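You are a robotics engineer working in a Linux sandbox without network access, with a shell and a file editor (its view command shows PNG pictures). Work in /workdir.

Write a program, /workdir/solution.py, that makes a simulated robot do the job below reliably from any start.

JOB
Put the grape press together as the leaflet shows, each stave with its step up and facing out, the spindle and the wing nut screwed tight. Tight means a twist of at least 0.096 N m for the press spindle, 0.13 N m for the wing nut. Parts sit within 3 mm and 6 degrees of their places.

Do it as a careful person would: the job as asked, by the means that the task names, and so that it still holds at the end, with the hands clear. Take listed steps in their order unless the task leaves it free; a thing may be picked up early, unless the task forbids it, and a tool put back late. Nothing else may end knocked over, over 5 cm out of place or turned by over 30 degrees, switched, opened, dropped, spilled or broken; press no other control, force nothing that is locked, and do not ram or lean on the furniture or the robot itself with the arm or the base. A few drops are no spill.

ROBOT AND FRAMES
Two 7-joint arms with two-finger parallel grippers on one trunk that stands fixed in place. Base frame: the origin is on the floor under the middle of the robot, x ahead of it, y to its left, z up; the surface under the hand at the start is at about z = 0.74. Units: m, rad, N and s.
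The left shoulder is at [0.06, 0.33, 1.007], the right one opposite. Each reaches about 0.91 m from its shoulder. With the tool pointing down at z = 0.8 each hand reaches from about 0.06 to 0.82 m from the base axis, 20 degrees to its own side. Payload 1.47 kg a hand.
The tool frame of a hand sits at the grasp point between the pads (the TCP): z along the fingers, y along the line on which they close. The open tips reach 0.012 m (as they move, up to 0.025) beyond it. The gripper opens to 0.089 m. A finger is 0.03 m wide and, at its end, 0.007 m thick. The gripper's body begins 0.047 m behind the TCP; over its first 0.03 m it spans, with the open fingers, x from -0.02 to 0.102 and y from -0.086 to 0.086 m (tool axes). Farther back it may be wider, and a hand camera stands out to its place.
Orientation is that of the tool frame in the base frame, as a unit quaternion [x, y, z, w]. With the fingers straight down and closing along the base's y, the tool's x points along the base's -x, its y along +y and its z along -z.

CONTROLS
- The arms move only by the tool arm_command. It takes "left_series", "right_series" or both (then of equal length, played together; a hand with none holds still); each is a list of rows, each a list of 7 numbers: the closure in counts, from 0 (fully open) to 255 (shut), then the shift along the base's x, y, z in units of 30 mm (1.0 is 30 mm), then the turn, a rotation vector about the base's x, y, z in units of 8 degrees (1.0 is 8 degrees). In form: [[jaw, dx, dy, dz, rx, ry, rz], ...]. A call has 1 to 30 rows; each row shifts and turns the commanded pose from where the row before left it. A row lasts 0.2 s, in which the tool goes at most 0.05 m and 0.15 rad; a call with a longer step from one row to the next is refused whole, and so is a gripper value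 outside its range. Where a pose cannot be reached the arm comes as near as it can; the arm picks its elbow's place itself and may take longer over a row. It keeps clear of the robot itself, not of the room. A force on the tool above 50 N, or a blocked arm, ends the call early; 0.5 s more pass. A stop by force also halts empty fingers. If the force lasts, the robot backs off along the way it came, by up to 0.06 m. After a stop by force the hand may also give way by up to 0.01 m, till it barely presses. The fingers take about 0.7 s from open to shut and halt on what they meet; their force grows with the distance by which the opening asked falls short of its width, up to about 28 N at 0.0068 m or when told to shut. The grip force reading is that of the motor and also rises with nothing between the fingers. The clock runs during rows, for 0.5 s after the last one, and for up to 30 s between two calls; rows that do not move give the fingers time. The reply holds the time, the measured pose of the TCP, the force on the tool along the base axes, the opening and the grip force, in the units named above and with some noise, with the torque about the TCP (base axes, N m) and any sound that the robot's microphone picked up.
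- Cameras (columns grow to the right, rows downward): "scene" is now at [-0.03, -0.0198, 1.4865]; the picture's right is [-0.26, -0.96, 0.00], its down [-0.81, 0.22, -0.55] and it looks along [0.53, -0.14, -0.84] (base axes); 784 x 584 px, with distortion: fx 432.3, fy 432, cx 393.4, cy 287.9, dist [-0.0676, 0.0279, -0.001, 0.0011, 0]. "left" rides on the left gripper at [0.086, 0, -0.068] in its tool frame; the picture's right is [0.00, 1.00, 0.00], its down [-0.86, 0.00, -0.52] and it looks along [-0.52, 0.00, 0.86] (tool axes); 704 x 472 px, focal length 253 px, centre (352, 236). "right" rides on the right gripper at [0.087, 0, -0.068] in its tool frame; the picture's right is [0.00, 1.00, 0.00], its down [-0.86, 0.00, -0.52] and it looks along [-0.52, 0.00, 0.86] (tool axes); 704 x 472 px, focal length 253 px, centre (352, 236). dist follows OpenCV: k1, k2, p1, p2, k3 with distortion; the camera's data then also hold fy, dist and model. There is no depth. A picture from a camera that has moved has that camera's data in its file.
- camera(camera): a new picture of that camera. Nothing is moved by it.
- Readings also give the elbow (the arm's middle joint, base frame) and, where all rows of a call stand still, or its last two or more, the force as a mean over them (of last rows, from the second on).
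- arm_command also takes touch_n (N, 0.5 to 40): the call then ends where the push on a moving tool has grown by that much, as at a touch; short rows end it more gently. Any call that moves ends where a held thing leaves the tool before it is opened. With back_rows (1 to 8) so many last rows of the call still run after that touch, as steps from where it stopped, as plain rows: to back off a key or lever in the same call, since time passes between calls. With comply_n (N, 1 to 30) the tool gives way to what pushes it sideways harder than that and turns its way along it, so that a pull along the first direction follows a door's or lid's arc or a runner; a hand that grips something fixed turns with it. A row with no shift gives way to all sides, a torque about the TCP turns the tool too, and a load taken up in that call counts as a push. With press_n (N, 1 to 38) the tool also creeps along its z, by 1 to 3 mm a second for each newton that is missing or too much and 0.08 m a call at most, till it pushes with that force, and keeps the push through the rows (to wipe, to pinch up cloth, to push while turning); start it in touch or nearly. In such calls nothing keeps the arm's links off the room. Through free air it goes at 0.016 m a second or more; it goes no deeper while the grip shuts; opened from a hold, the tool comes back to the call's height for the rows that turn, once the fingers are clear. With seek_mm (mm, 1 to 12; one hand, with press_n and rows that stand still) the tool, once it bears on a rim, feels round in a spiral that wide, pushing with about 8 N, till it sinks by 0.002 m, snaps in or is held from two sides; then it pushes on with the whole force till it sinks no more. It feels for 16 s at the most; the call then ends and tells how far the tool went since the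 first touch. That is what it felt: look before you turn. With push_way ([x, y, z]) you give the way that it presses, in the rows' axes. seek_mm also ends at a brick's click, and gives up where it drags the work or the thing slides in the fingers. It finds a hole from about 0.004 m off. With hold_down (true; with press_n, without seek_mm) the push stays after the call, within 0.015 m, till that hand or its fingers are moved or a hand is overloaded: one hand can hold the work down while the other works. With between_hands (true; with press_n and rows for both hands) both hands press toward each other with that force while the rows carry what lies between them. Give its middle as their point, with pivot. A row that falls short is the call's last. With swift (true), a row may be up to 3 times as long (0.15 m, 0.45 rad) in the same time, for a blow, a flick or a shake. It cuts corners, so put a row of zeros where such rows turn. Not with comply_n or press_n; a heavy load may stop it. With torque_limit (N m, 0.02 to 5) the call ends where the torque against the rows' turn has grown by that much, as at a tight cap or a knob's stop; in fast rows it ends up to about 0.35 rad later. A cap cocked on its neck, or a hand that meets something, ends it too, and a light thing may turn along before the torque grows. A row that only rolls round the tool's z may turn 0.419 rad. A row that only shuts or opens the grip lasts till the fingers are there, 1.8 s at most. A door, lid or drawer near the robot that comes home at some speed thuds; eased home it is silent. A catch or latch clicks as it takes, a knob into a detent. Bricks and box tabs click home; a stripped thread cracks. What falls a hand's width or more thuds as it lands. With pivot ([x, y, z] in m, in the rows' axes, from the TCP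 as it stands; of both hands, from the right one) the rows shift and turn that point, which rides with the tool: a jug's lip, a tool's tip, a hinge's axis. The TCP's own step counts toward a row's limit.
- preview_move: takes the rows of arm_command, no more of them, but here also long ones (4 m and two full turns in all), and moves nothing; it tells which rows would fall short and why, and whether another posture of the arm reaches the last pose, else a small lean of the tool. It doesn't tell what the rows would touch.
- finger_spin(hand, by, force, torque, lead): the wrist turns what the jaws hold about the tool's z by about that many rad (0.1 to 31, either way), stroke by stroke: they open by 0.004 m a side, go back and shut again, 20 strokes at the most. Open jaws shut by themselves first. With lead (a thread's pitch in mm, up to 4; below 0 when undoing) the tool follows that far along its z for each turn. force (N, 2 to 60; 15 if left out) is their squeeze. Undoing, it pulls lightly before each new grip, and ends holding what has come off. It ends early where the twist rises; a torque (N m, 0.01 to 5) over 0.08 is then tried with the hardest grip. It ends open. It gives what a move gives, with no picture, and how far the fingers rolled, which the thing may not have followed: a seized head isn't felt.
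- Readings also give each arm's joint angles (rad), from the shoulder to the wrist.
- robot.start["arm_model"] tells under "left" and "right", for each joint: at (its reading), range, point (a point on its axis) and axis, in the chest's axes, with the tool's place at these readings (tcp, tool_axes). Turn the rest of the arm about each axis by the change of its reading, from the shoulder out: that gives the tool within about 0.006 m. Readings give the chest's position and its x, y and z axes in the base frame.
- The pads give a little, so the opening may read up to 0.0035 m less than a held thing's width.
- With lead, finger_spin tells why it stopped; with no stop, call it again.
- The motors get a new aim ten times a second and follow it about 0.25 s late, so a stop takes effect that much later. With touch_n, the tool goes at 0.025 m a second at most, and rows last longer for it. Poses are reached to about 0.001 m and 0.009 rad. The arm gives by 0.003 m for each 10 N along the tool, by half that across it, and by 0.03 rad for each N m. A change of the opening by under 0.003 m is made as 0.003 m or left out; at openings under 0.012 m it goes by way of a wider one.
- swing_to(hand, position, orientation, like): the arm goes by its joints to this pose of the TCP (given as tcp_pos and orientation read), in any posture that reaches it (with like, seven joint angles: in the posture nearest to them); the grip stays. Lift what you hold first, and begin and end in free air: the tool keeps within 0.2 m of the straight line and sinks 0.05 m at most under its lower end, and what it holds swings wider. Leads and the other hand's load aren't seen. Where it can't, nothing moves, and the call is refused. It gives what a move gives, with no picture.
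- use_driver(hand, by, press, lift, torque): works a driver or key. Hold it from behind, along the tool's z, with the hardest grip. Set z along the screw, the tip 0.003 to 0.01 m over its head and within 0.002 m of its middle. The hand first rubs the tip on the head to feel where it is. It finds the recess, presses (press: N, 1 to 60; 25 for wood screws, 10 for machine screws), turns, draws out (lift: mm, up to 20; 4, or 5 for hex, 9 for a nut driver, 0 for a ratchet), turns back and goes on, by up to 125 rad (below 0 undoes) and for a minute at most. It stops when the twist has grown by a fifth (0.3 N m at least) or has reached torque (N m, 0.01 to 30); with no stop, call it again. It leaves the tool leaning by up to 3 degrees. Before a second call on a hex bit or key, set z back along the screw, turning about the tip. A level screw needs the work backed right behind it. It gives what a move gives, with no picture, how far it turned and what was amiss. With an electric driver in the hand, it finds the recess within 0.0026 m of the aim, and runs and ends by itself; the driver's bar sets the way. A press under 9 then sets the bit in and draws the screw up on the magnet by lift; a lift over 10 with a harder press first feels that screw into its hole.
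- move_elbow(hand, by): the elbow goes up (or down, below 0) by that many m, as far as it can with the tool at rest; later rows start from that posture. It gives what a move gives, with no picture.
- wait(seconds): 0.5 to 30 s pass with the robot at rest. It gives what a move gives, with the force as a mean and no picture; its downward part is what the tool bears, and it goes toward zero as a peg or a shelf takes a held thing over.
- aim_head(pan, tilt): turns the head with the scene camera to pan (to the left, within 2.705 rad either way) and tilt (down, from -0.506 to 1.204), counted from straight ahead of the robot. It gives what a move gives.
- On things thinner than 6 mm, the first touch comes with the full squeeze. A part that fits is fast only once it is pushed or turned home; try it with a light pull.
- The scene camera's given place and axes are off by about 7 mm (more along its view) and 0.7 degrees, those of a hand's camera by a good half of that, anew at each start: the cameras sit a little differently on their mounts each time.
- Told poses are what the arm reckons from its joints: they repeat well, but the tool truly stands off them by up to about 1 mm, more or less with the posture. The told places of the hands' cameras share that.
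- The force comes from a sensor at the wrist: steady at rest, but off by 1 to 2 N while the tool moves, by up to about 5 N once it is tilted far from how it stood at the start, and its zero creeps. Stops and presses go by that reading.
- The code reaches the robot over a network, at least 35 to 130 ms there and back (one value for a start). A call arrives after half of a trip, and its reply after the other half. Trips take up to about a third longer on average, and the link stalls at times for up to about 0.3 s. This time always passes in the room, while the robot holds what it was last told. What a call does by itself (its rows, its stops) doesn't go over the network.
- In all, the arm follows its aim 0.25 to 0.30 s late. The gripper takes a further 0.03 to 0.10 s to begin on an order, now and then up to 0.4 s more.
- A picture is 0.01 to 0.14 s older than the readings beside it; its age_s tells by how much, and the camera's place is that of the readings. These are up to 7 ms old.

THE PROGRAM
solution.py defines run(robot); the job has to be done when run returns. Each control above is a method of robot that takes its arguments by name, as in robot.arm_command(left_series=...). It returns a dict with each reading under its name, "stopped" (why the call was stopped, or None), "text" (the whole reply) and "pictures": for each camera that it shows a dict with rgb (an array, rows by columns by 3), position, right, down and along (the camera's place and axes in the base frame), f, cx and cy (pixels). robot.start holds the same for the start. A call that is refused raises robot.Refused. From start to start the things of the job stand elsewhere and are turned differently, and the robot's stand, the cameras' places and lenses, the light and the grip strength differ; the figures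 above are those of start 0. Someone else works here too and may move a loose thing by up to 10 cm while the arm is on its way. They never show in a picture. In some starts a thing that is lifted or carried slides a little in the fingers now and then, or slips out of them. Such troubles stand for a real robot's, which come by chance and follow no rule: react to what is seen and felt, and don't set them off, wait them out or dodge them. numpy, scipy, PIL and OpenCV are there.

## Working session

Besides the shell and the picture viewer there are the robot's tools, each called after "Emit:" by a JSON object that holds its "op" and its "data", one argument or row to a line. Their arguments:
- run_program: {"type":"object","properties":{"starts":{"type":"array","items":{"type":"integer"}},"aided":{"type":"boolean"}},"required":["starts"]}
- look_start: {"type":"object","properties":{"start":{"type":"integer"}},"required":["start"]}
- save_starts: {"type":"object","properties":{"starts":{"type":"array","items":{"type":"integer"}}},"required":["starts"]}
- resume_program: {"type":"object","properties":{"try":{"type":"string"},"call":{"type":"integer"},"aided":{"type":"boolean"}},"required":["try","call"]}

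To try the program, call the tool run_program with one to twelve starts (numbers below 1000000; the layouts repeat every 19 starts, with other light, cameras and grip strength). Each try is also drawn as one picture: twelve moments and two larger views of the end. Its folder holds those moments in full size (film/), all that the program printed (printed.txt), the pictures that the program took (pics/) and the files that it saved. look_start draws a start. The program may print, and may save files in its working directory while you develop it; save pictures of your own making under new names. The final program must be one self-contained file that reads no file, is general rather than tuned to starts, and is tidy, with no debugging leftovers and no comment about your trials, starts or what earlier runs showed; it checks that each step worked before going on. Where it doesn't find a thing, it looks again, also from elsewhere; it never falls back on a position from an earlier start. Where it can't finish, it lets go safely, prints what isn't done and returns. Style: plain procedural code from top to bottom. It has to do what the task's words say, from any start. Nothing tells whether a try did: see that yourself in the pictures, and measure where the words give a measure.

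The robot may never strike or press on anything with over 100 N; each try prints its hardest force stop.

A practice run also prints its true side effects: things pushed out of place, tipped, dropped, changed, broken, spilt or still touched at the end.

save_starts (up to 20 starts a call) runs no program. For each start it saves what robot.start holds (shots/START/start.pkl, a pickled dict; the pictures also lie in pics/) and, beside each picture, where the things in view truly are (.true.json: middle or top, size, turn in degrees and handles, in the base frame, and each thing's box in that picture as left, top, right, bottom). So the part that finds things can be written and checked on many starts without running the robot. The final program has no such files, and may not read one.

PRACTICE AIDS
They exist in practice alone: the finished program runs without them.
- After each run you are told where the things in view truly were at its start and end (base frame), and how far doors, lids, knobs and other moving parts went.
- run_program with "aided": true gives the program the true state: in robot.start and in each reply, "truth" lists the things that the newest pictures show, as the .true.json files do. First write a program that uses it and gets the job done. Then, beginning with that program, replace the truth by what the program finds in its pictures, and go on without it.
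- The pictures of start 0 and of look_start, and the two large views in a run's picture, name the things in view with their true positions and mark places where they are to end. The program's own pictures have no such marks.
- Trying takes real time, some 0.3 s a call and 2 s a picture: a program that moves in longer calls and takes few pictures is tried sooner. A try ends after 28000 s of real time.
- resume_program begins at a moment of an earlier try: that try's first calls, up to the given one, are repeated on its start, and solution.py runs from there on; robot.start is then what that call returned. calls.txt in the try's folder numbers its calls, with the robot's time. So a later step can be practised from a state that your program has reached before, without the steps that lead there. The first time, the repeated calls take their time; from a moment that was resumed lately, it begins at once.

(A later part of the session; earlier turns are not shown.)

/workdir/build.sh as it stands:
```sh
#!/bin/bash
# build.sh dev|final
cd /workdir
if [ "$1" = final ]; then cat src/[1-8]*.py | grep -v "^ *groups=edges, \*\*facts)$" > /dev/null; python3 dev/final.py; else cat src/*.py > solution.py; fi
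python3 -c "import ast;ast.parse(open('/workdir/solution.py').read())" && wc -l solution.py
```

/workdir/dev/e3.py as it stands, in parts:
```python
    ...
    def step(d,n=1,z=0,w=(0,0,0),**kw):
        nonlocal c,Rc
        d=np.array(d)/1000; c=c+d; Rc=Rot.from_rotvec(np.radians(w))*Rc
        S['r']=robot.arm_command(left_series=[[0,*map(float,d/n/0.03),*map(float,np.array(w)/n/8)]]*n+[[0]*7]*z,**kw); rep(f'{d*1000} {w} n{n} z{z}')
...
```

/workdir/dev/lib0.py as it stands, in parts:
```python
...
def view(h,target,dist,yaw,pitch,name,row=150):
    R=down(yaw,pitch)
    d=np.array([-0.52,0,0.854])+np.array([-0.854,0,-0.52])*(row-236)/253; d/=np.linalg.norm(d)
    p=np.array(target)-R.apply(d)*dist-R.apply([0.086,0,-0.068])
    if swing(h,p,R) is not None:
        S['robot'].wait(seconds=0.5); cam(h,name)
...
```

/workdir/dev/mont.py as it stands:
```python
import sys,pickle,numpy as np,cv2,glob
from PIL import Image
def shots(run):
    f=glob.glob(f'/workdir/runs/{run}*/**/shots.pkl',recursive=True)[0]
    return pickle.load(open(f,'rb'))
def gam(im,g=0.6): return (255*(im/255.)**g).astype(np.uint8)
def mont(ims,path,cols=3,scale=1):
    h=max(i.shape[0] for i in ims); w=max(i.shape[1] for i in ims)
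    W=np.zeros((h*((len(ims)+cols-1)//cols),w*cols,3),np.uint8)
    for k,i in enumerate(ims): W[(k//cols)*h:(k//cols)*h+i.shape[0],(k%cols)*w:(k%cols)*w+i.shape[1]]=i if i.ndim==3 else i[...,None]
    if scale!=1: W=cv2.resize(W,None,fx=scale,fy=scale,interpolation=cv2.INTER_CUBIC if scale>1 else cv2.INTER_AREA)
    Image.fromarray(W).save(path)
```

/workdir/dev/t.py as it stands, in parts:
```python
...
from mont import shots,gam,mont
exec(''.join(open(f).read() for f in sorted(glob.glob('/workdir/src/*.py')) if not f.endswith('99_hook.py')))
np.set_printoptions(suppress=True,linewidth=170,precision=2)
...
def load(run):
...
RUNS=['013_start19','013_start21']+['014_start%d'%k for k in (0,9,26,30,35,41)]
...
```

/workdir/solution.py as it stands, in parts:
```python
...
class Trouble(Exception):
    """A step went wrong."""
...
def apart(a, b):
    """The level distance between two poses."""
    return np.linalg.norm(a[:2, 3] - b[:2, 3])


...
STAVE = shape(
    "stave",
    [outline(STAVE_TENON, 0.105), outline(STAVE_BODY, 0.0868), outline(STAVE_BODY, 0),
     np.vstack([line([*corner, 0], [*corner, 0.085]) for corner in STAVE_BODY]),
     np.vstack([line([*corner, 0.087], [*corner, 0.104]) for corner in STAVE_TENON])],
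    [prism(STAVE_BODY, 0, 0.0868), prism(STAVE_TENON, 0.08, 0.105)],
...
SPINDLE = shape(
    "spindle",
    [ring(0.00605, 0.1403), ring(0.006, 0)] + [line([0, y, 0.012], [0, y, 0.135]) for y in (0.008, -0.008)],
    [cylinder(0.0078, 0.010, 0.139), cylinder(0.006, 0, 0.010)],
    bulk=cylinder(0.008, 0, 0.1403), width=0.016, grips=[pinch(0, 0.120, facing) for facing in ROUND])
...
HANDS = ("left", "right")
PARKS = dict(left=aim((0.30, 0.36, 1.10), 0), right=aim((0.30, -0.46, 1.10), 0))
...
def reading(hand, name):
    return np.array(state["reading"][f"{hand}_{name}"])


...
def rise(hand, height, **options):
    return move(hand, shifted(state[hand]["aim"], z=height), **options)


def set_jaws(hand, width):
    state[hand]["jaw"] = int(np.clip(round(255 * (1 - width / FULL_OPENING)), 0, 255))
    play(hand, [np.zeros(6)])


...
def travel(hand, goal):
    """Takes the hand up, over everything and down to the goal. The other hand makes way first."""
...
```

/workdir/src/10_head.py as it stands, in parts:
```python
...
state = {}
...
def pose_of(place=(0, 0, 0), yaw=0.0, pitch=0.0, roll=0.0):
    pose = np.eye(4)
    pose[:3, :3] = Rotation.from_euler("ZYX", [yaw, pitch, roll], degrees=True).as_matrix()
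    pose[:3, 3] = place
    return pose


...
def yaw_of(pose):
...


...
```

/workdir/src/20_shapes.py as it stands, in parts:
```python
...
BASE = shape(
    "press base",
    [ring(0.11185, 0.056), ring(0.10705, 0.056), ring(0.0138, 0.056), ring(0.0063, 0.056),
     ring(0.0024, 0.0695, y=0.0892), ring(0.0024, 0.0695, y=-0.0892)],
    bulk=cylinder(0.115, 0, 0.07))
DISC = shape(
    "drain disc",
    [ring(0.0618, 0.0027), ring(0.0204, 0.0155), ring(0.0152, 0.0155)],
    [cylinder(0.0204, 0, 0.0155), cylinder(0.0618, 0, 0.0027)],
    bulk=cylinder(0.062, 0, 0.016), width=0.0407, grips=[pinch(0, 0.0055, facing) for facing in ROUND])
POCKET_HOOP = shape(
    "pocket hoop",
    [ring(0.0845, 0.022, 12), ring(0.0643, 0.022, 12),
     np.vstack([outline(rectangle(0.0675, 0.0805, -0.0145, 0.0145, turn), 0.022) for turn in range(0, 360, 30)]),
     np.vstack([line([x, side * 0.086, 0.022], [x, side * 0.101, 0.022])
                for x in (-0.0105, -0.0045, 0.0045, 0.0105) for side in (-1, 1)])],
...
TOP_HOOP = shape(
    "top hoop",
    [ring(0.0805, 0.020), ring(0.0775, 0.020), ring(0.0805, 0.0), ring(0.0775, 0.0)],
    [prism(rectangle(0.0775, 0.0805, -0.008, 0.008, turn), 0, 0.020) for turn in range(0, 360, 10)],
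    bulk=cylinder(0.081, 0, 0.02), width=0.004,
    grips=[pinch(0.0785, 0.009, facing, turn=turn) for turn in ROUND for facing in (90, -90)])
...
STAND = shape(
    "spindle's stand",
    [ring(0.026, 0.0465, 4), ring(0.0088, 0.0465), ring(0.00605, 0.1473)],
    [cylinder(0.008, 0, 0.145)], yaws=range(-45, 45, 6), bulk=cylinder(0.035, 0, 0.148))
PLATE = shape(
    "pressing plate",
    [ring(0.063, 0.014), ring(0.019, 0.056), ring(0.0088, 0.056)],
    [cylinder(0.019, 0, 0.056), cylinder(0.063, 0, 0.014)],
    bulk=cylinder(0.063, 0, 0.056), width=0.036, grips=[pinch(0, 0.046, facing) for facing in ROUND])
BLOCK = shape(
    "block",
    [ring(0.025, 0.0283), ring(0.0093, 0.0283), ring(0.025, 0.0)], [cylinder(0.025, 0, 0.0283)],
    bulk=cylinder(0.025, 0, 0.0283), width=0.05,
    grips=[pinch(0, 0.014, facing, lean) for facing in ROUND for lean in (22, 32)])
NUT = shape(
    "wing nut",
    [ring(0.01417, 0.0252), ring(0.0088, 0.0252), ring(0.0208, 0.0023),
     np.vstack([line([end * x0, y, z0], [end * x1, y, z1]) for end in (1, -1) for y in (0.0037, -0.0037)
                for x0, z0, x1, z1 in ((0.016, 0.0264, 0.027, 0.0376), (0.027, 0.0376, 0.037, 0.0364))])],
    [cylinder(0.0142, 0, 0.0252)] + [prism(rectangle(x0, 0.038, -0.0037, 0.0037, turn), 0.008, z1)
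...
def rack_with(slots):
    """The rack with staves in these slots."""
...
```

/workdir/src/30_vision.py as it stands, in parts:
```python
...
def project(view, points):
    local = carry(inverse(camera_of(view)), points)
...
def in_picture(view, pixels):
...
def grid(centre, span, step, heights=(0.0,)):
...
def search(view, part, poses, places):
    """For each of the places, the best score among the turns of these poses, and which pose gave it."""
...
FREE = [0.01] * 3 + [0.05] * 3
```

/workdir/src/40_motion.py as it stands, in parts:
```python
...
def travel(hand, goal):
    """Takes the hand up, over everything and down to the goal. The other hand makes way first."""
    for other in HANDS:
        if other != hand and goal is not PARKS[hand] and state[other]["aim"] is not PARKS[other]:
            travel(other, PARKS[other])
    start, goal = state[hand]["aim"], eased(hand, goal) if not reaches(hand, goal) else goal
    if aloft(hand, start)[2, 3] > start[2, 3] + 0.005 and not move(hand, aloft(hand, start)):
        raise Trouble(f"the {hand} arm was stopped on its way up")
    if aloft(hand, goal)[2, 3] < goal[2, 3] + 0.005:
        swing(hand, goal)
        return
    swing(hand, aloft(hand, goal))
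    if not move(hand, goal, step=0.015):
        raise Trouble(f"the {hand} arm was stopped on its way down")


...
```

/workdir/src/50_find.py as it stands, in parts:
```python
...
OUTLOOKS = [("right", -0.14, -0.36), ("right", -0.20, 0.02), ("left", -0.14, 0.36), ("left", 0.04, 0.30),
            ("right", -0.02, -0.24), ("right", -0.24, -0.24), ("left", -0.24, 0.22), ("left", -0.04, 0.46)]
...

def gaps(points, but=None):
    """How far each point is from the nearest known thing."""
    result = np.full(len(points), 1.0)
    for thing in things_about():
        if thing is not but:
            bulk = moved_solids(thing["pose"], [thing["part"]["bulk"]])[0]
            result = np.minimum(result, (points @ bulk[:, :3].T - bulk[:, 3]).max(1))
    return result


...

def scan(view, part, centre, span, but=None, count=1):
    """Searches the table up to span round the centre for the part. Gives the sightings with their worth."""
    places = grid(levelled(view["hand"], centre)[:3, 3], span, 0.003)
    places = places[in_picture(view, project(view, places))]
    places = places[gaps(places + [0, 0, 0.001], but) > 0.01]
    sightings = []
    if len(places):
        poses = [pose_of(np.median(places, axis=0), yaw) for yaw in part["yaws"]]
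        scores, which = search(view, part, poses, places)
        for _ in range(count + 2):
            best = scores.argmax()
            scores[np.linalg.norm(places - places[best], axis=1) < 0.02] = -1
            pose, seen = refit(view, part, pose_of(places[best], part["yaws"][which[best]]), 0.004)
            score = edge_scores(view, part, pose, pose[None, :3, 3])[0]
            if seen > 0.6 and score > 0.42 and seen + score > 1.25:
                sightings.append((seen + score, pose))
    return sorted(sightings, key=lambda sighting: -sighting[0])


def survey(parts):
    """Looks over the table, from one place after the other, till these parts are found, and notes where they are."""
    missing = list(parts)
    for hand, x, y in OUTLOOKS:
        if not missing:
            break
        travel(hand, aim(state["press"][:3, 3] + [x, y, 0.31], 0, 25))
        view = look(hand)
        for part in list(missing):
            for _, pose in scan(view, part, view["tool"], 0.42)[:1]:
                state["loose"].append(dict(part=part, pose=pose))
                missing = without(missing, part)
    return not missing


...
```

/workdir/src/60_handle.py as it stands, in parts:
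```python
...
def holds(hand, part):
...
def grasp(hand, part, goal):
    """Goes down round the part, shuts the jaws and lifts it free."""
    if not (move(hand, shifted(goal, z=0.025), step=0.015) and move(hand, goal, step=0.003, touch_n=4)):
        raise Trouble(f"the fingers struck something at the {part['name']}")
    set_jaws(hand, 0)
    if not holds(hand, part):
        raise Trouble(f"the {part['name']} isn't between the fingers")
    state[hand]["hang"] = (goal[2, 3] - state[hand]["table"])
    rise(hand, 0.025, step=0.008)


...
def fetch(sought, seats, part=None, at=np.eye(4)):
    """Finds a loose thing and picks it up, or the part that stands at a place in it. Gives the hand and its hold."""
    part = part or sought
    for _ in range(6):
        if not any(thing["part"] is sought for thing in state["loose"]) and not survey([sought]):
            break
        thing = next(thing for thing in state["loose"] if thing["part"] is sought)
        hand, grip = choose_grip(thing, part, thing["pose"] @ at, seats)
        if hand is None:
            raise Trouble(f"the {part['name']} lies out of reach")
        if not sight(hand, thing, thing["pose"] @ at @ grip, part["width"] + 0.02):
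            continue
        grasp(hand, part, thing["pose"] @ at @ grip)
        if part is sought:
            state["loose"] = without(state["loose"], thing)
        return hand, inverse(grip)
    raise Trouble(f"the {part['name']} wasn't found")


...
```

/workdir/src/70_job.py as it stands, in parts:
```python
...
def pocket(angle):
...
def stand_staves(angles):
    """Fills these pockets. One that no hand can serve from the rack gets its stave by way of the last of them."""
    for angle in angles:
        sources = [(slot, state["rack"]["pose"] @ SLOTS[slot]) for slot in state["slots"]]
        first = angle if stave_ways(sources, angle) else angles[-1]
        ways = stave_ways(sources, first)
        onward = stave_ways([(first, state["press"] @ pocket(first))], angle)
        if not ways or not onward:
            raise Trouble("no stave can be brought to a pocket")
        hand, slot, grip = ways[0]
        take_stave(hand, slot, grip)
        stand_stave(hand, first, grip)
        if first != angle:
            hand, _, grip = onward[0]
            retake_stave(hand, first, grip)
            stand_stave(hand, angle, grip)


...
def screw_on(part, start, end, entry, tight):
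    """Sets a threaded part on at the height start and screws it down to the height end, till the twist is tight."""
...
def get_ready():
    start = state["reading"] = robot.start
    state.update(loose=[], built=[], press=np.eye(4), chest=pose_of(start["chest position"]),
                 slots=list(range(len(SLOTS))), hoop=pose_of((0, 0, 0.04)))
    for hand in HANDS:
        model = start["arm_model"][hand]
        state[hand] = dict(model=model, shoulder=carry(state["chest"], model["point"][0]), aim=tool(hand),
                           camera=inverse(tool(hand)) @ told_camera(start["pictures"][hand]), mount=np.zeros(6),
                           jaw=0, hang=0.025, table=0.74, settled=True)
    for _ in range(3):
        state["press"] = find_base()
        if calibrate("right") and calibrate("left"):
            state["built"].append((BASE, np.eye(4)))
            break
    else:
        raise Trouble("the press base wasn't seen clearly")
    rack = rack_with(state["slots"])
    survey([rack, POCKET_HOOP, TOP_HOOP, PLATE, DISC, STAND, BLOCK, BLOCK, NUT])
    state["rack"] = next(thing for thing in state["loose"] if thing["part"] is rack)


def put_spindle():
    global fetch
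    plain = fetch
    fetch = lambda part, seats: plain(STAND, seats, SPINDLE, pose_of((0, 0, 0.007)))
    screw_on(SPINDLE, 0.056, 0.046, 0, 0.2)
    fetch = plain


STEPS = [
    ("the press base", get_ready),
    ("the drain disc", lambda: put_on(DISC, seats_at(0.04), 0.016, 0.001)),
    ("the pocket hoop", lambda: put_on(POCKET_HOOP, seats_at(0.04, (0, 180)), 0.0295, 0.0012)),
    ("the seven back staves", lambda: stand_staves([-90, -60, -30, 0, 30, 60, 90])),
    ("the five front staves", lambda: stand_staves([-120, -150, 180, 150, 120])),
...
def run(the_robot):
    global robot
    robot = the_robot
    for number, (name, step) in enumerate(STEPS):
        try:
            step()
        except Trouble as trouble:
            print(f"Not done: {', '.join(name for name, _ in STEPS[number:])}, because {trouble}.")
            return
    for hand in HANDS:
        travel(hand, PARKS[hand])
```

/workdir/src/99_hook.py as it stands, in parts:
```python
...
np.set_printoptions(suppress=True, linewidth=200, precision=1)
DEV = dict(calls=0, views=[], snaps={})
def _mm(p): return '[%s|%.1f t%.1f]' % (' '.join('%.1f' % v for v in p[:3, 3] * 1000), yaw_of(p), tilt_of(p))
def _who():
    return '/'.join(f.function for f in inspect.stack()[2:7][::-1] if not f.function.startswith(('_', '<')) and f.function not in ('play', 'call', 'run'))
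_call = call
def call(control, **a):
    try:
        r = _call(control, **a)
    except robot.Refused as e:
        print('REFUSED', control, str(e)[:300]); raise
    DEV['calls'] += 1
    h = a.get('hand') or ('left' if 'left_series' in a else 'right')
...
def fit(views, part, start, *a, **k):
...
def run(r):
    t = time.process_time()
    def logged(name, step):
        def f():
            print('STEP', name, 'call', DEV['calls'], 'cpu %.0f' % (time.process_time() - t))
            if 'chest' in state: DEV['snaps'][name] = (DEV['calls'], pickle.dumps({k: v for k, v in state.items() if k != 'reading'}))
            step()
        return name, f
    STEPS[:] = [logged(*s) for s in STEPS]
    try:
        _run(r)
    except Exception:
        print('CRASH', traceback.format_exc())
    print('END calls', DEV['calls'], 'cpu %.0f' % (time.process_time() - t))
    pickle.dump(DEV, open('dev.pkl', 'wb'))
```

```bash
cd /workdir; cat > dev/t10.py <<'E'
exec(open('/workdir/dev/t.py').read())
cal=pickle.load(open('dev/cal.pkl','rb'))
for run in RUNS[2:]:
    V,T=load(run); v=V[0]; t=time.time()
    places = grid((0.52,-0.2, 0.74), 0.35, 0.003, (-0.008, 0, 0.008))
    places = places[in_picture(v, project(v, places))]
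    s=search(v, BASE, [pose_of(np.median(places, axis=0))], places)[0]
    pose, seen = fit([v], BASE, pose_of(places[s.argmax()]), FREE)
    print(run,(pose-cal[run,'right'][1])[:3,3]*1000,'%.2f %.2f %.1fs'%(s.max(),seen,time.time()-t))
    state.update(loose=[],built=[(BASE,np.eye(4))],press=cal[run,'right'][1])
    for v in V:
        if v['name']!='survey': continue
        h=v['hand']; state[h]['mount']=cal[run,h][0]; state[h]['table']=cal[run,h][1][2,3]
        for part in [rack_with(list(range(12))), POCKET_HOOP, TOP_HOOP, PLATE, DISC, STAND, BLOCK, NUT]:
            t=time.time(); r=scan(v,part,v['tool'],0.42)
            if r or time.time()-t>5: print('  ',h,part['name'],[(round(float(w),2),p[:2,3].round(3).tolist(),round(yaw_of(p))) for w,p in r],'%.1fs'%(time.time()-t))
E
python3 dev/t10.py
```

```text
014_start0 [ 2.19 -2.29  6.56] 0.77 0.98 0.3s
   right stave rack [(1.41, [0.566, 0.1], 178)] 15.3s
   right pocket hoop [(1.65, [0.546, -0.441], 0)] 4.1s
   right top hoop [(1.48, [0.374, 0.063], 3)] 0.3s
   right pressing plate [(1.86, [0.383, -0.384], 2)] 0.1s
   right spindle's stand [(1.79, [0.542, -0.614], 20)] 1.1s
   right wing nut [(1.73, [0.315, -0.216], -59)] 1.8s
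   left stave rack [(1.57, [0.565, 0.102], 178), (1.31, [0.567, 0.152], 178)] 16.1s
   left top hoop [(1.49, [0.374, 0.067], -4)] 0.3s
   left block [(1.8, [0.591, 0.341], 0), (1.8, [0.446, 0.218], 0)] 0.1s
014_start9 [ 2.55 -2.78  3.96] 0.72 0.97 0.4s
   right stave rack [] 15.5s
   right pocket hoop [(1.71, [0.487, -0.301], 1)] 4.0s
   right pressing plate [(1.8, [0.313, -0.25], -1)] 0.1s
   right drain disc [(1.59, [0.304, -0.404], 2)] 0.1s
   left stave rack [(1.5, [0.625, 0.256], 170)] 15.7s
   left top hoop [(1.58, [0.437, 0.184], 1)] 0.3s
   left block [(1.81, [0.261, 0.257], 0), (1.8, [0.32, 0.344], 0)] 0.1s
014_start26 [-3.4   0.88  4.82] 0.78 0.98 0.4s
   right stave rack [] 16.2s
   right pocket hoop [(1.66, [0.595, -0.324], 0)] 4.6s
   right top hoop [(1.7, [0.51, 0.133], 2)] 0.3s
   right pressing plate [(1.93, [0.423, -0.321], 3)] 0.2s
   right drain disc [(1.61, [0.41, -0.569], 1)] 0.2s
   right spindle's stand [(1.91, [0.588, -0.478], 14)] 1.1s
   left stave rack [(1.61, [0.691, 0.223], 170), (1.33, [0.7, 0.272], 170), (1.32, [0.682, 0.173], 170)] 15.7s
   left top hoop [(1.72, [0.508, 0.134], -1)] 0.3s
   left block [(1.84, [0.565, 0.434], 0), (1.79, [0.396, 0.293], 0)] 0.1s
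014_start30 [ 8.64 -0.01  7.59] 0.68 0.98 0.4s
   right stave rack [] 15.0s
   right pocket hoop [(1.72, [0.536, -0.296], -3)] 3.8s
   right pressing plate [(1.89, [0.367, -0.239], 4)] 0.1s
   right drain disc [(1.78, [0.349, -0.4], 5)] 0.1s
   right spindle's stand [(1.75, [0.58, -0.499], 14)] 1.1s
   left stave rack [(1.53, [0.6, 0.281], 167), (1.25, [0.589, 0.233], 167)] 15.2s
   left top hoop [(1.57, [0.392, 0.182], 0)] 0.3s
   left block [(1.77, [0.44, 0.318], 0)] 0.1s
014_start35 [ 5.59 -6.93  7.01] 0.75 0.97 0.3s
   right stave rack [] 13.3s
   right pocket hoop [(1.65, [0.641, -0.279], 3)] 3.7s
   right pressing plate [(1.88, [0.451, -0.253], -1)] 0.1s
   right drain disc [(1.81, [0.556, -0.49], -3)] 0.1s
   right spindle's stand [(1.57, [0.691, -0.471], -13)] 1.0s
   left stave rack [(1.37, [0.652, 0.274], 178)] 13.9s
   left block [(1.74, [0.843, 0.286], 0), (1.63, [0.513, 0.403], 0)] 0.1s
   left wing nut [(1.52, [0.408, -0.094], 44)] 1.7s
014_start41 [-3.25  2.39  4.2 ] 0.64 0.97 0.3s
   right stave rack [] 14.7s
   right pocket hoop [(1.72, [0.537, -0.288], -1)] 4.2s
   right pressing plate [(1.84, [0.351, -0.252], 2)] 0.1s
   right spindle's stand [(1.82, [0.508, -0.492], 13)] 1.1s
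   left stave rack [(1.43, [0.611, 0.253], -157)] 15.7s
   left top hoop [(1.36, [0.379, 0.192], 0)] 0.3s
   left block [(1.72, [0.449, 0.331], 0), (1.63, [0.344, 0.338], 0)] 0.1s
```

```bash
cd /workdir; python3 - <<'E'
s=open('src/50_find.py').read()
s=s.replace('''def survey(parts):
    """Looks over the table, from one place after the other, till these parts are found, and notes where they are."""
    missing = list(parts)
    for hand, x, y in OUTLOOKS:''','''def survey(parts, first):
    """Looks over the table, first with one hand, till these parts are found, and notes where they are."""
    missing = list(parts)
    for hand, x, y in sorted(OUTLOOKS, key=lambda outlook: outlook[0] != first):''')
s=s.replace('''            for _, pose in scan(view, part, view["tool"], 0.42)[:1]:''','''            for _, pose in scan(view, part, view["tool"], 0.42)[:1]:''')
s=s.replace(", but=None, count=1):",", but=None):").replace("range(count + 2)","range(3)")
open('src/50_find.py','w').write(s)
s=open('src/60_handle.py').read()
s=s.replace("not survey([sought])","not survey([sought], state['last'])")
open('src/60_handle.py','w').write(s)
s=open('src/40_motion.py').read()
s=s.replace('''    start, goal = state[hand]["aim"], eased''','''    state["last"] = hand
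    start, goal = state[hand]["aim"], eased''')
open('src/40_motion.py','w').write(s)
s=open('src/70_job.py').read()
s=s.replace('''    survey([rack, POCKET_HOOP, TOP_HOOP, PLATE, DISC, STAND, BLOCK, BLOCK, NUT])
''','''    survey([rack, TOP_HOOP, BLOCK, BLOCK], "left")
    survey([POCKET_HOOP, PLATE, DISC, STAND, NUT], "right")
''')
open('src/70_job.py','w').write(s)
E
./build.sh dev
```

```text
1072 solution.py
```

Emit:
{"op": "run_program", "data": {
  "starts": [19,21]
}}

```text
start 19: the program ran to its end; ended at 155 s after 93 calls; force stops 0; side effects: none; picture: runs/015_start19/film.png
truly, at the start (base frame, m): press base middle [0.499, -0.19, 0.774], turned -90.0 degrees; drain disc middle [0.357, -0.57, 0.748], turned 14.0 degrees; pocket hoop middle [0.545, -0.44, 0.751], turned -90.0 degrees; oak stave middle [0.539, 0.227, 0.798], turned -92.0 degrees; oak stave middle [0.538, 0.177, 0.798], turned -92.0 degrees; oak stave middle [0.536, 0.127, 0.798], turned -92.0 degrees; oak stave middle [0.534, 0.077, 0.798], turned -92.0 degrees; oak stave middle [0.532, 0.027, 0.798], turned -92.0 degrees; oak stave middle [0.53, -0.023, 0.798], turned -92.0 degrees; oak stave middle [0.599, 0.225, 0.798], turned -92.0 degrees; oak stave middle [0.598, 0.175, 0.798], turned -92.0 degrees; oak stave middle [0.596, 0.125, 0.798], turned -92.0 degrees; oak stave middle [0.594, 0.075, 0.798], turned -92.0 degrees; oak stave middle [0.592, 0.025, 0.798], turned -92.0 degrees; oak stave middle [0.59, -0.025, 0.798], turned -92.0 degrees; top hoop middle [0.373, 0.066, 0.75], turned -82.0 degrees
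truly, at the end (base frame, m): press base middle [0.499, -0.19, 0.774], turned -90.0 degrees; drain disc middle [0.512, -0.19, 0.788], turned 105.0 degrees; pocket hoop middle [0.548, -0.441, 0.751], turned -90.0 degrees; oak stave middle [0.539, 0.227, 0.798], turned -92.0 degrees; oak stave middle [0.538, 0.177, 0.798], turned -92.0 degrees; oak stave middle [0.536, 0.127, 0.798], turned -92.0 degrees; oak stave middle [0.534, 0.077, 0.798], turned -92.0 degrees; oak stave middle [0.532, 0.027, 0.798], turned -92.0 degrees; oak stave middle [0.53, -0.023, 0.798], turned -92.0 degrees; oak stave middle [0.599, 0.225, 0.798], turned -92.0 degrees; oak stave middle [0.598, 0.175, 0.798], turned -92.0 degrees; oak stave middle [0.596, 0.125, 0.798], turned -92.0 degrees; oak stave middle [0.594, 0.075, 0.798], turned -92.0 degrees; oak stave middle [0.592, 0.025, 0.798], turned -92.0 degrees; oak stave middle [0.59, -0.025, 0.798], turned -92.0 degrees; top hoop middle [0.373, 0.066, 0.75], turned -82.0 degrees
ess/refit press base [511.6 -190.2 739.0|0.1 t0.0] q0.84 moved [-0.1 -0.4 -0.3|-0.1 t0.0]
 c77 126 r put_on/set_in/set_in/move [511.8 -189.3 829.1|165.2 t0.3] F[-0.2, -0.1, -1.2] T[0.03, -0.03, 0.02] w40.4 
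 c78 129 r put_on/set_in/set_in/move [512.0 -189.5 819.0|165.2 t0.3] F[-0.2, -0.2, -1.0] T[0.04, -0.02, 0.01] w40.4 
 c79 132 r put_on/set_in/set_in/move [512.1 -189.8 808.3|165.2 t0.2] F[-0.4, -0.2, 1.0] T[0.02, -0.03, -0.01] w40.4 ['stopped in row 11 (right hand): TOUCH']
  SET drain disc right calls 3 off [ 0.6 -0.1  0.4]
 c80 134 r put_on/let_go/set_jaws [512.1 -189.8 808.3|165.2 t0.2] F[-0.2, -0.2, 0.2] T[0.03, -0.02, 0.0] w50.8 
 c81 135 r put_on/let_go/rise/move [512.3 -189.4 833.2|165.2 t0.2] F[-0.1, 0.0, -0.2] T[0.01, -0.01, 0.0] w50.8 
 c82 137 r put_on/confirm/move [512.7 -189.8 883.3|165.2 t0.1] F[-0.5, -0.2, 0.0] T[0.04, -0.08, 0.01] w50.8 
   FIT v83 f/put_on/confirm drain disc [512.2 -189.9 779.2|90.1 t0.0] q0.96 moved [0.3 0.4 0.2|-0.0 t0.0]
STEP the pocket hoop call 83 cpu 21
 c84 138 r fetch/sight/travel/move [512.2 -189.3 940.2|165.2 t0.2] F[-0.5, -0.1, -0.2] T[0.03, -0.07, 0.01] w50.8 
 c85 140 r put_on/fetch/sight/travel/swing [482.3 -474.9 940.0|120.3 t0.1] F[0.1, -0.2, 0.1] T[0.03, 0.02, 0.0] w50.8 
 c86 144 r fetch/sight/travel/move [481.6 -476.8 845.9|120.3 t0.1] F[0.0, -0.6, 0.2] T[0.1, 0.0, 0.0] w50.8 
 c87 145 r put_on/fetch/sight/set_jaws [480.7 -476.6 845.9|120.3 t0.1] F[-0.2, -0.2, 0.1] T[0.04, -0.02, 0.01] w40.0 
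   FIT v88 put_on/fetch/sight/refit pocket hoop [544.8 -439.7 739.2|0.2 t0.0] q0.90 moved [0.5 -0.5 -0.1|-0.1 t0.0]
 c89 147 r put_on/fetch/grasp/move [480.9 -477.2 795.5|120.3 t0.1] F[-0.1, -0.4, 0.1] T[0.06, -0.01, 0.01] w40.0 
 c90 150 r put_on/fetch/grasp/move [480.7 -477.0 770.2|120.3 t0.1] F[0.0, -0.1, 0.2] T[0.02, 0.01, 0.01] w40.0 
 c91 151 r put_on/fetch/grasp/set_jaws [480.7 -477.1 770.2|120.3 t0.0] F[-0.1, -0.4, 0.9] T[0.25, 0.2, 0.02] w20.0 
 c92 153 r fetch/grasp/rise/move [480.9 -477.5 795.3|120.3 t0.1] F[-0.2, -0.3, -3.5] T[-0.07, 0.17, 0.01] w20.0 
 c93 154 r put_on/bring/travel/move [480.3 -477.2 884.1|120.3 t0.1] F[0.1, 0.1, -0.2] T[-0.01, 0.03, 0.0] w0.0 ['stopped in row 4 (right hand): the held thing left the tool; the commanded pose is now the measured one']
Not done: the pocket hoop, the seven back staves, the five front staves, the top hoop, the spindle, the pressing plate, the first block, the second block, the wing nut, because the right arm was stopped on its way up.
END calls 93 cpu 21

start 21: the program ran to its end; ended at 135 s after 81 calls; force stops 0; side effects: none; picture: runs/015_start21/film.png
truly, at the start (base frame, m): press base middle [0.599, -0.14, 0.774], turned -90.0 degrees; drain disc middle [0.44, -0.535, 0.748], turned 143.0 degrees; pocket hoop middle [0.635, -0.397, 0.751], turned -88.0 degrees; oak stave middle [0.654, 0.297, 0.798], turned -91.0 degrees; oak stave middle [0.653, 0.247, 0.798], turned -91.0 degrees; oak stave middle [0.652, 0.197, 0.798], turned -91.0 degrees; oak stave middle [0.651, 0.147, 0.798], turned -91.0 degrees; oak stave middle [0.649, 0.097, 0.798], turned -91.0 degrees; oak stave middle [0.648, 0.047, 0.798], turned -91.0 degrees; oak stave middle [0.714, 0.296, 0.798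], turned -91.0 degrees; oak stave middle [0.713, 0.246, 0.798], turned -91.0 degrees; oak stave middle [0.712, 0.196, 0.798], turned -91.0 degrees; oak stave middle [0.71, 0.146, 0.798], turned -91.0 degrees; oak stave middle [0.709, 0.096, 0.798], turned -91.0 degrees; oak stave middle [0.708, 0.046, 0.798], turned -91.0 degrees; top hoop middle [0.5, 0.098, 0.75], turned -99.0 degrees
truly, at the end (base frame, m): press base middle [0.599, -0.14, 0.774], turned -90.0 degrees; drain disc middle [0.441, -0.535, 0.748], turned 146.0 degrees; pocket hoop middle [0.635, -0.397, 0.751], turned -88.0 degrees; oak stave middle [0.654, 0.297, 0.798], turned -91.0 degrees; oak stave middle [0.653, 0.247, 0.798], turned -91.0 degrees; oak stave middle [0.652, 0.197, 0.798], turned -91.0 degrees; oak stave middle [0.651, 0.147, 0.798], turned -91.0 degrees; oak stave middle [0.649, 0.097, 0.798], turned -91.0 degrees; oak stave middle [0.648, 0.047, 0.798], turned -91.0 degrees; oak stave middle [0.714, 0.296, 0.798], turned -91.0 degrees; oak stave middle [0.713, 0.246, 0.798], turned -91.0 degrees; oak stave middle [0.712, 0.196, 0.798], turned -91.0 degrees; oak stave middle [0.71, 0.146, 0.798], turned -91.0 degrees; oak stave middle [0.709, 0.096, 0.798], turned -91.0 degrees; oak stave middle [0.708, 0.046, 0.798], turned -91.0 degrees; top hoop middle [0.5, 0.098, 0.75], turned -99.0 degrees
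   FIT v67 f/get_ready/survey/scan/refit pressing plate [450.0 -349.9 739.7|0.8 t0.0] q0.92 moved [0.5 -0.4 0.3|0.8 t0.0]
   FIT v67 f/get_ready/survey/scan/refit pressing plate [444.8 -534.2 739.4|0.1 t0.0] q0.71 moved [0.3 0.3 -0.0|0.1 t0.0]
   FIT v67 f/get_ready/survey/scan/refit drain disc [439.6 -534.7 739.8|3.3 t0.0] q0.86 moved [0.1 -0.2 0.3|3.3 t0.0]
   FIT v67 f/get_ready/survey/scan/refit spindle's stand [598.6 -556.7 739.6|23.7 t0.0] q0.96 moved [-0.0 -0.2 0.1|-0.3 t0.0]
   FIT v67 f/get_ready/survey/scan/refit spindle's stand [354.1 -357.3 739.4|-3.2 t0.0] q0.64 moved [-1.4 -1.0 -0.0|4.8 t0.0]
 c68 108 r f/get_ready/survey/travel/swing [410.5 -117.5 1049.5|0.1 t25.1] F[0.1, -0.3, -0.7] T[0.05, -0.04, 0.02] w88.7 
   FIT v70 f/get_ready/survey/scan/refit wing nut [398.3 -50.7 739.4|-7.2 t0.0] q0.80 moved [-0.5 0.1 -0.0|0.8 t0.0]
STEP the drain disc call 70 cpu 22
 c71 114 r put_on/fetch/sight/travel/swing [440.0 -535.0 940.5|78.2 t0.1] F[-0.1, 0.0, -0.2] T[0.0, -0.03, 0.0] w88.7 
 c72 117 r fetch/sight/travel/move [439.4 -534.5 844.0|78.2 t0.1] F[-0.1, 0.0, -0.3] T[0.0, -0.03, -0.01] w88.7 
 c73 119 r put_on/fetch/sight/set_jaws [439.4 -534.5 844.0|78.2 t0.1] F[-0.2, 0.0, -0.3] T[0.0, -0.03, 0.0] w60.9 
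   FIT v74 put_on/fetch/sight/refit drain disc [439.7 -535.4 739.4|3.3 t0.0] q0.91 moved [0.0 0.4 -0.0|0.0 t0.0]
 c75 120 r put_on/fetch/grasp/move [439.6 -535.5 793.7|78.2 t0.1] F[-0.1, 0.0, -0.5] T[0.01, -0.03, 0.0] w60.9 
 c76 123 r put_on/fetch/grasp/move [439.9 -535.5 768.9|78.2 t0.1] F[-0.2, 0.0, -0.3] T[0.01, -0.04, 0.0] w60.9 
 c77 125 r put_on/fetch/grasp/set_jaws [439.9 -535.4 769.0|78.2 t0.1] F[-0.6, 0.4, 2.3] T[0.04, 0.12, -0.03] w38.9 
 c78 127 r fetch/grasp/rise/move [439.5 -535.5 793.8|78.2 t0.1] F[-0.2, -0.2, -0.5] T[0.02, -0.03, 0.0] w8.1 ['stopped in row 6 (right hand): the held thing left the tool; the commanded pose is now the measured one']
 c79 129 r put_on/bring/travel/move [439.6 -535.4 944.4|78.2 t0.1] F[-0.2, -0.1, -0.3] T[0.02, -0.02, 0.0] w0.0 
 c80 132 r put_on/bring/travel/swing [611.6 -138.9 944.2|150.0 t0.2] F[0.0, -0.1, -0.3] T[0.01, 0.01, 0.01] w0.0 
 c81 135 r put_on/bring/travel/move [611.6 -138.0 849.8|150.0 t0.2] F[-0.1, 0.0, -0.2] T[0.0, -0.03, 0.0] w0.0 
Not done: the drain disc, the pocket hoop, the seven back staves, the five front staves, the top hoop, the spindle, the pressing plate, the first block, the second block, the wing nut, because the drain disc slipped out of the fingers.
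END calls 81 cpu 22
```

```bash
cd /workdir; grep -v "calibrate\|find_base" runs/015_start19/printed.txt | cut -c1-200 | sed -n 1,60p | grep -v "scan/refit" | head -40; grep "calibrate" runs/015_start19/printed.txt | grep FIT | cut -c1-150; ls runs/015_start19 runs/015_start19/film
```

```text
STEP the press base call 0 cpu 0
 c58 79 l f/get_ready/survey/travel/swing [373.8 171.7 1049.7|-0.2 t25.2] F[0.3, -0.1, 0.2] T[0.03, 0.04, 0.01] w88.8 
 c61 94 l get_ready/survey/travel/travel/swing [300.4 359.8 1100.2|-0.2 t0.0] F[0.1, 0.1, 0.1] T[0.0, 0.01, 0.01] w88.8 
 c62 96 r f/get_ready/survey/travel/swing [373.5 -548.9 1050.3|0.2 t25.1] F[-0.6, -0.3, -0.3] T[0.05, -0.09, 0.01] w88.8 
STEP the drain disc call 64 cpu 21
 c65 105 r put_on/fetch/sight/travel/swing [357.3 -570.1 940.3|75.3 t0.1] F[-0.4, -0.2, 0.0] T[0.04, -0.05, 0.01] w88.8 
 c66 107 r fetch/sight/travel/move [357.4 -570.1 843.8|75.2 t0.1] F[-0.2, -0.1, 0.4] T[0.01, -0.02, 0.0] w88.8 
 c67 109 r put_on/fetch/sight/set_jaws [357.4 -570.1 843.9|75.2 t0.1] F[-0.1, 0.0, 0.2] T[0.01, -0.01, 0.0] w60.8 
   FIT v68 put_on/fetch/sight/refit drain disc [356.5 -570.3 739.2|-1.6 t0.0] q0.89 moved [0.1 -0.5 -0.1|-1.8 t0.0]
 c69 111 r put_on/fetch/grasp/move [356.5 -570.3 793.8|73.6 t0.3] F[-0.4, -0.1, 0.3] T[0.02, -0.05, 0.01] w60.8 
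 c70 114 r put_on/fetch/grasp/move [356.3 -570.3 768.6|73.6 t0.3] F[-0.2, -0.3, -0.1] T[0.06, -0.02, 0.01] w60.8 
 c71 115 r put_on/fetch/grasp/set_jaws [356.1 -570.2 768.5|73.7 t0.2] F[-0.1, 0.0, 0.2] T[-0.01, -0.03, 0.01] w40.4 
 c72 117 r fetch/grasp/rise/move [356.6 -570.2 794.1|73.6 t0.3] F[-0.4, -0.2, -0.9] T[0.03, -0.05, 0.0] w40.4 
 c73 119 r put_on/bring/travel/move [356.3 -570.2 944.8|73.6 t0.3] F[0.0, -0.5, -1.5] T[0.07, 0.01, 0.01] w40.4 
 c74 121 r put_on/bring/travel/swing [513.1 -187.5 943.9|165.5 t0.2] F[0.4, -0.3, -1.2] T[0.05, 0.06, 0.01] w40.4 
 c75 124 r put_on/bring/travel/move [513.6 -188.8 850.7|165.2 t0.3] F[0.0, -0.3, -1.4] T[0.04, 0.01, 0.01] w40.4 
   FIT v76 put_on/bring/in_hand/in_hand drain disc [514.2 -189.3 821.6|90.3 t0.2] q0.91 moved [-0.4 -0.1 0.4|-0.0 t0.2]
  HELD drain disc [-0.4 -0.1 0.4|-0.0 t0.2]
   FIT v76 put_on/bring/see_press/refit press base [511.6 -190.2 739.0|0.1 t0.0] q0.84 moved [-0.1 -0.4 -0.3|-0.1 t0.0]
 c77 126 r put_on/set_in/set_in/move [511.8 -189.3 829.1|165.2 t0.3] F[-0.2, -0.1, -1.2] T[0.03, -0.03, 0.02] w40.4 
 c78 129 r put_on/set_in/set_in/move [512.0 -189.5 819.0|165.2 t0.3] F[-0.2, -0.2, -1.0] T[0.04, -0.02, 0.01] w40.4 
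 c79 132 r put_on/set_in/set_in/move [512.1 -189.8 808.3|165.2 t0.2] F[-0.4, -0.2, 1.0] T[0.02, -0.03, -0.01] w40.4 ['stopped in row 11 (right hand): TOUCH']
  SET drain disc right calls 3 off [ 0.6 -0.1  0.4]
 c80 134 r put_on/let_go/set_jaws [512.1 -189.8 808.3|165.2 t0.2] F[-0.2, -0.2, 0.2] T[0.03, -0.02, 0.0] w50.8 
 c81 135 r put_on/let_go/rise/move [512.3 -189.4 833.2|165.2 t0.2] F[-0.1, 0.0, -0.2] T[0.01, -0.01, 0.0] w50.8 
 c82 137 r put_on/confirm/move [512.7 -189.8 883.3|165.2 t0.1] F[-0.5, -0.2, 0.0] T[0.04, -0.08, 0.01] w50.8 
   FIT v83 f/put_on/confirm drain disc [512.2 -189.9 779.2|90.1 t0.0] q0.96 moved [0.3 0.4 0.2|-0.0 t0.0]
STEP the pocket hoop call 83 cpu 21
 c84 138 r fetch/sight/travel/move [512.2 -189.3 940.2|165.2 t0.2] F[-0.5, -0.1, -0.2] T[0.03, -0.07, 0.01] w50.8 
 c85 140 r put_on/fetch/sight/travel/swing [482.3 -474.9 940.0|120.3 t0.1] F[0.1, -0.2, 0.1] T[0.03, 0.02, 0.0] w50.8 
 c86 144 r fetch/sight/travel/move [481.6 -476.8 845.9|120.3 t0.1] F[0.0, -0.6, 0.2] T[0.1, 0.0, 0.0] w50.8 
 c87 145 r put_on/fetch/sight/set_jaws [480.7 -476.6 845.9|120.3 t0.1] F[-0.2, -0.2, 0.1] T[0.04, -0.02, 0.01] w40.0 
   FIT v88 put_on/fetch/sight/refit pocket hoop [544.8 -439.7 739.2|0.2 t0.0] q0.90 moved [0.5 -0.5 -0.1|-0.1 t0.0]
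 c89 147 r put_on/fetch/grasp/move [480.9 -477.2 795.5|120.3 t0.1] F[-0.1, -0.4, 0.1] T[0.06, -0.01, 0.01] w40.0 
 c90 150 r put_on/fetch/grasp/move [480.7 -477.0 770.2|120.3 t0.1] F[0.0, -0.1, 0.2] T[0.02, 0.01, 0.01] w40.0 
 c91 151 r put_on/fetch/grasp/set_jaws [480.7 -477.1 770.2|120.3 t0.0] F[-0.1, -0.4, 0.9] T[0.25, 0.2, 0.02] w20.0 
 c92 153 r fetch/grasp/rise/move [480.9 -477.5 795.3|120.3 t0.1] F[-0.2, -0.3, -3.5] T[-0.07, 0.17, 0.01] w20.0 
 c93 154 r put_on/bring/travel/move [480.3 -477.2 884.1|120.3 t0.1] F[0.1, 0.1, -0.2] T[-0.01, 0.03, 0.0] w0.0 ['stopped in row 4 (right hand): the held thing left the tool; the commanded pose is now 
Not done: the pocket hoop, the seven back staves, the five front staves, the top hoop, the spindle, the pressing plate, the first block, the second block, the wing nut, because the right arm was stopp
END calls 93 cpu 21
   FIT v7 f/get_ready/calibrate press base [516.2 -191.0 744.8|-0.1 t0.5] q0.88 moved [-0.1 -0.1 -1.2|-0.1 t0.5]
   FIT v10 f/get_ready/calibrate press base [509.4 -185.0 745.1|0.0 t0.6] q0.93 moved [-0.9 -0.1 -0.9|0.0 t0.6]
   FIT v13 f/get_ready/calibrate press base [512.7 -185.4 745.4|8.5 t0.6] q0.96 moved [-0.5 0.6 -0.6|-0.5 t0.6]
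   FIT v16 f/get_ready/calibrate press base [510.1 -186.1 746.3|0.2 t0.6] q0.83 moved [-0.1 -0.2 0.3|0.2 t0.6]
   FIT v19 f/get_ready/calibrate press base [512.7 -192.6 746.5|0.3 t0.3] q0.97 moved [-0.6 0.3 0.5|0.3 t0.3]
   FIT v23 f/get_ready/calibrate press base [510.6 -195.4 745.6|0.2 t0.5] q0.96 moved [0.4 -0.5 -0.4|0.2 t0.5]
   FIT v26 f/get_ready/calibrate press base [509.1 -192.4 746.7|0.2 t0.3] q0.95 moved [-0.2 -0.5 0.7|0.2 t0.3]
   FIT v30 f/get_ready/calibrate press base [508.1 -193.9 744.5|0.2 t0.5] q0.92 moved [-0.2 -1.0 1.5|0.2 t0.5]
   FIT v30 f/get_ready/calibrate press base [511.1 -190.2 739.3|0.3 t0.0] q0.91 moved [0.0 -0.0 -0.1|-0.3 t0.0]
   FIT v34 f/get_ready/calibrate press base [515.4 -187.4 740.2|0.2 t0.5] q0.95 moved [0.2 -0.2 0.9|-0.1 t0.5]
   FIT v37 f/get_ready/calibrate press base [511.3 -188.5 739.7|0.0 t0.1] q0.91 moved [0.2 0.7 0.4|-0.3 t0.1]
   FIT v40 f/get_ready/calibrate press base [511.7 -187.2 740.0|0.0 t0.1] q0.88 moved [-0.4 0.1 0.7|-0.2 t0.1]
   FIT v43 f/get_ready/calibrate press base [512.3 -187.4 739.1|0.1 t0.2] q0.94 moved [0.1 -0.2 -0.2|-0.2 t0.2]
   FIT v46 f/get_ready/calibrate press base [515.5 -187.0 739.8|0.1 t0.3] q0.94 moved [-0.6 0.2 0.5|-0.2 t0.3]
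   FIT v50 f/get_ready/calibrate press base [515.6 -190.3 739.4|-0.3 t0.1] q0.91 moved [-0.6 -0.1 0.1|-0.6 t0.1]
   FIT v53 f/get_ready/calibrate press base [515.2 -190.9 739.7|0.0 t0.4] q0.91 moved [-0.9 0.4 0.4|-0.2 t0.4]
   FIT v57 f/get_ready/calibrate press base [514.0 -191.5 740.1|0.1 t0.2] q0.93 moved [-1.1 -0.2 0.8|-0.2 t0.2]
   FIT v57 f/get_ready/calibrate press base [513.7 -188.8 740.3|0.2 t0.0] q0.90 moved [-0.1 0.0 0.0|0.0 t0.0]
runs/015_start19:
calls.txt
dev.pkl
film
film.png
pics
printed.txt
solution.py

runs/015_start19/film:
00_0s.png
01_16s.png
02_27s.png
03_38s.png
04_52s.png
05_63s.png
06_73s.png
07_94s.png
08_111s.png
09_124s.png
10_140s.png
11_155s.png
```

View /workdir/runs/015_start21/film.png

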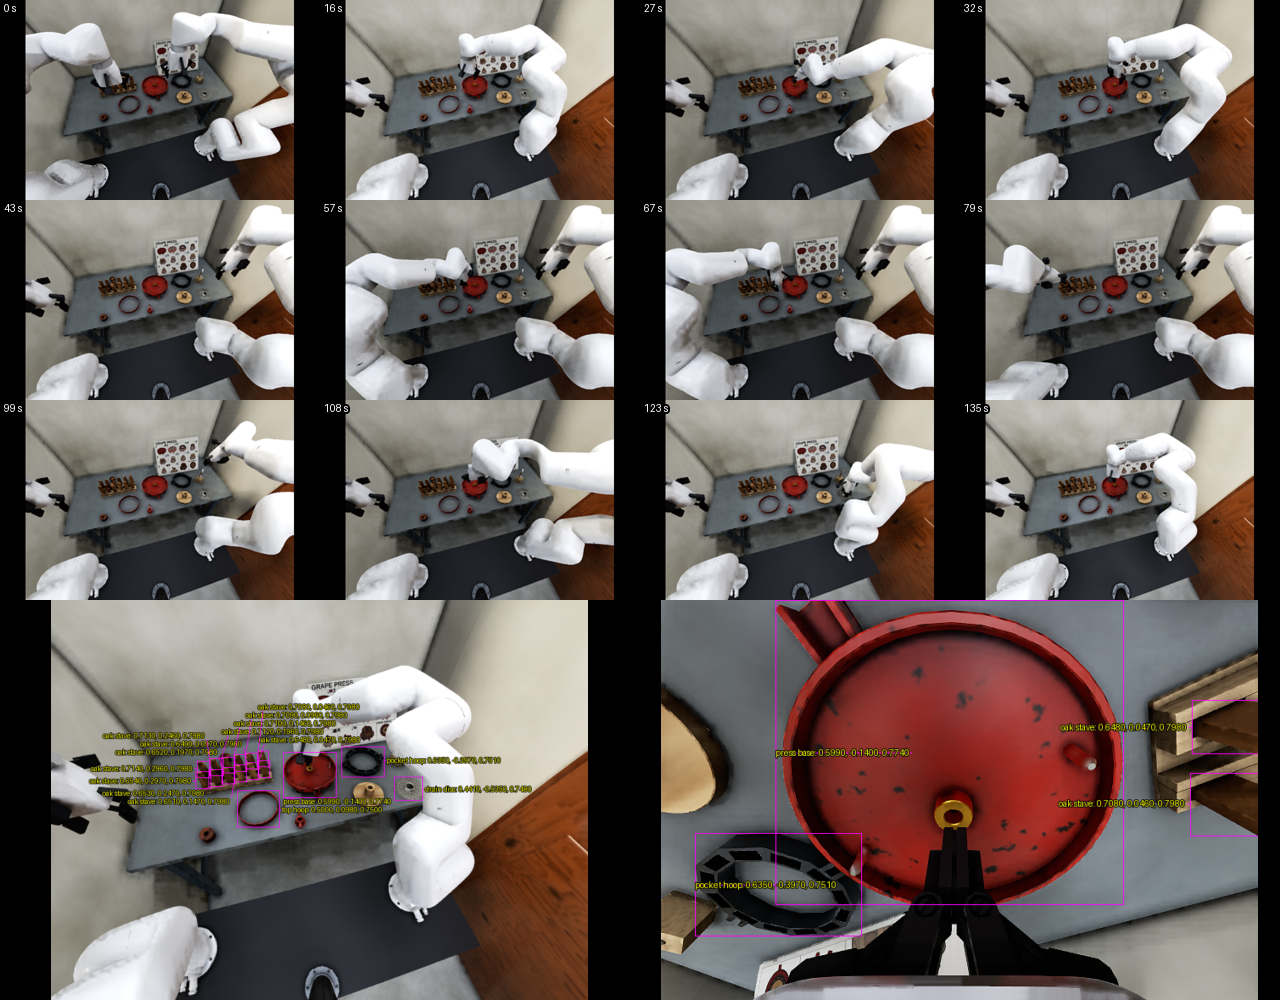

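```bash
cd /workdir; python3 - <<'E'
s=open('src/70_job.py').read()
a=s.index("    for number, (name, step) in enumerate(STEPS):")
s=s[:a]+'''    for number, (name, step) in enumerate(STEPS):
        for _ in range(4):
            try:
                step()
                break
            except Trouble as trouble:
                reason = str(trouble)
                recover(reason)
        else:
            print(f"Not done: {', '.join(name for name, _ in STEPS[number:])}, because {reason}.")
            return
    for hand in HANDS:
        travel(hand, PARKS[hand])


def recover(reason):
    for hand in HANDS:
        if state[hand]["jaw"] == 255:
            if reading(hand, "grip_width") > 0.002 and "left the tool" not in state["reading"]["text"]:
                raise RuntimeError(reason)
            set_jaws(hand, 0.03)
            state[hand]["hang"] = 0.025
'''
s=s.replace('''    for angle in angles:
        sources =''','''    for angle in angles:
        if any(part is STAVE and apart(seat, pocket(angle)) < 0.01 for part, seat in state["built"]):
            continue
        sources =''')
s=s.replace('''    screw_on(SPINDLE, 0.056, 0.046, 0, 0.2)
    fetch = plain''','''    try:
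        screw_on(SPINDLE, 0.056, 0.046, 0, 0.2)
    finally:
        fetch = plain''')
open('src/70_job.py','w').write(s)
s=open('src/60_handle.py').read()
s=s.replace('''    rise(hand, 0.025, step=0.008)
''','''    if not rise(hand, 0.025, step=0.008) or not holds(hand, part):
        raise Trouble(f"the {part['name']} slipped out of the fingers")
''')
open('src/60_handle.py','w').write(s)
s=open('src/99_hook.py').read()
s=s.replace("DEV = dict(calls=0, views=[], snaps={})",'''DEV = dict(calls=0, views=[], snaps={})
_print = print
def print(*a):
    _print(*a, file=open('log.txt', 'a'))
    if str(a[0]).startswith(('Not done', 'CRASH', 'END', 'TROUBLE', '##')): _print(*[str(x)[-260:] for x in a])
_ti = Trouble.__init__
def _init(self, m):
    _ti(self, m); print('TROUBLE c%d' % DEV['calls'], m)
Trouble.__init__ = _init
RESUME = None
#RESUME''')
s=s.replace('''    STEPS[:] = [logged(*s) for s in STEPS]
''','''    STEPS[:] = [logged(*s) for s in STEPS]
    if RESUME:
        import base64, zlib
        global robot
        robot = r
        DEV['calls'], name, blob = RESUME
        state.update(pickle.loads(zlib.decompress(base64.b64decode(blob)))); state['reading'] = r.start
        known = {p['name']: p for p in globals().values() if isinstance(p, dict) and 'sparse' in p}
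        for th in state['loose']: th['part'] = known.get(th['part']['name'], th['part'])
        state['built'] = [(known[p['name']], s) for p, s in state['built']]
        STEPS[:] = STEPS[[n for n, _ in STEPS].index(name):]
        if 'experiment' in globals(): STEPS[:] = [('experiment', experiment)]
''')
open('src/99_hook.py','w').write(s)
E
cat > dev/resume.py <<'E'
import sys,pickle,glob,base64,zlib
run,key=sys.argv[1:3]
D=pickle.load(open(f'/workdir/runs/{run}/dev.pkl','rb'))
name=[n for n in D['snaps'] if key in n][0]; c,blob=D['snaps'][name]
s=''.join(open(f).read() for f in sorted(glob.glob('/workdir/src/*.py')))
s=s.replace('#RESUME',f'RESUME = ({c}, {name!r}, {base64.b64encode(zlib.compress(blob)).decode()!r})')
if len(sys.argv)>3: s+=open(sys.argv[3]).read()
open('/workdir/solution.py','w').write(s); print(run,name,'call',c)
E
./build.sh dev
```

```text
1112 solution.py
```

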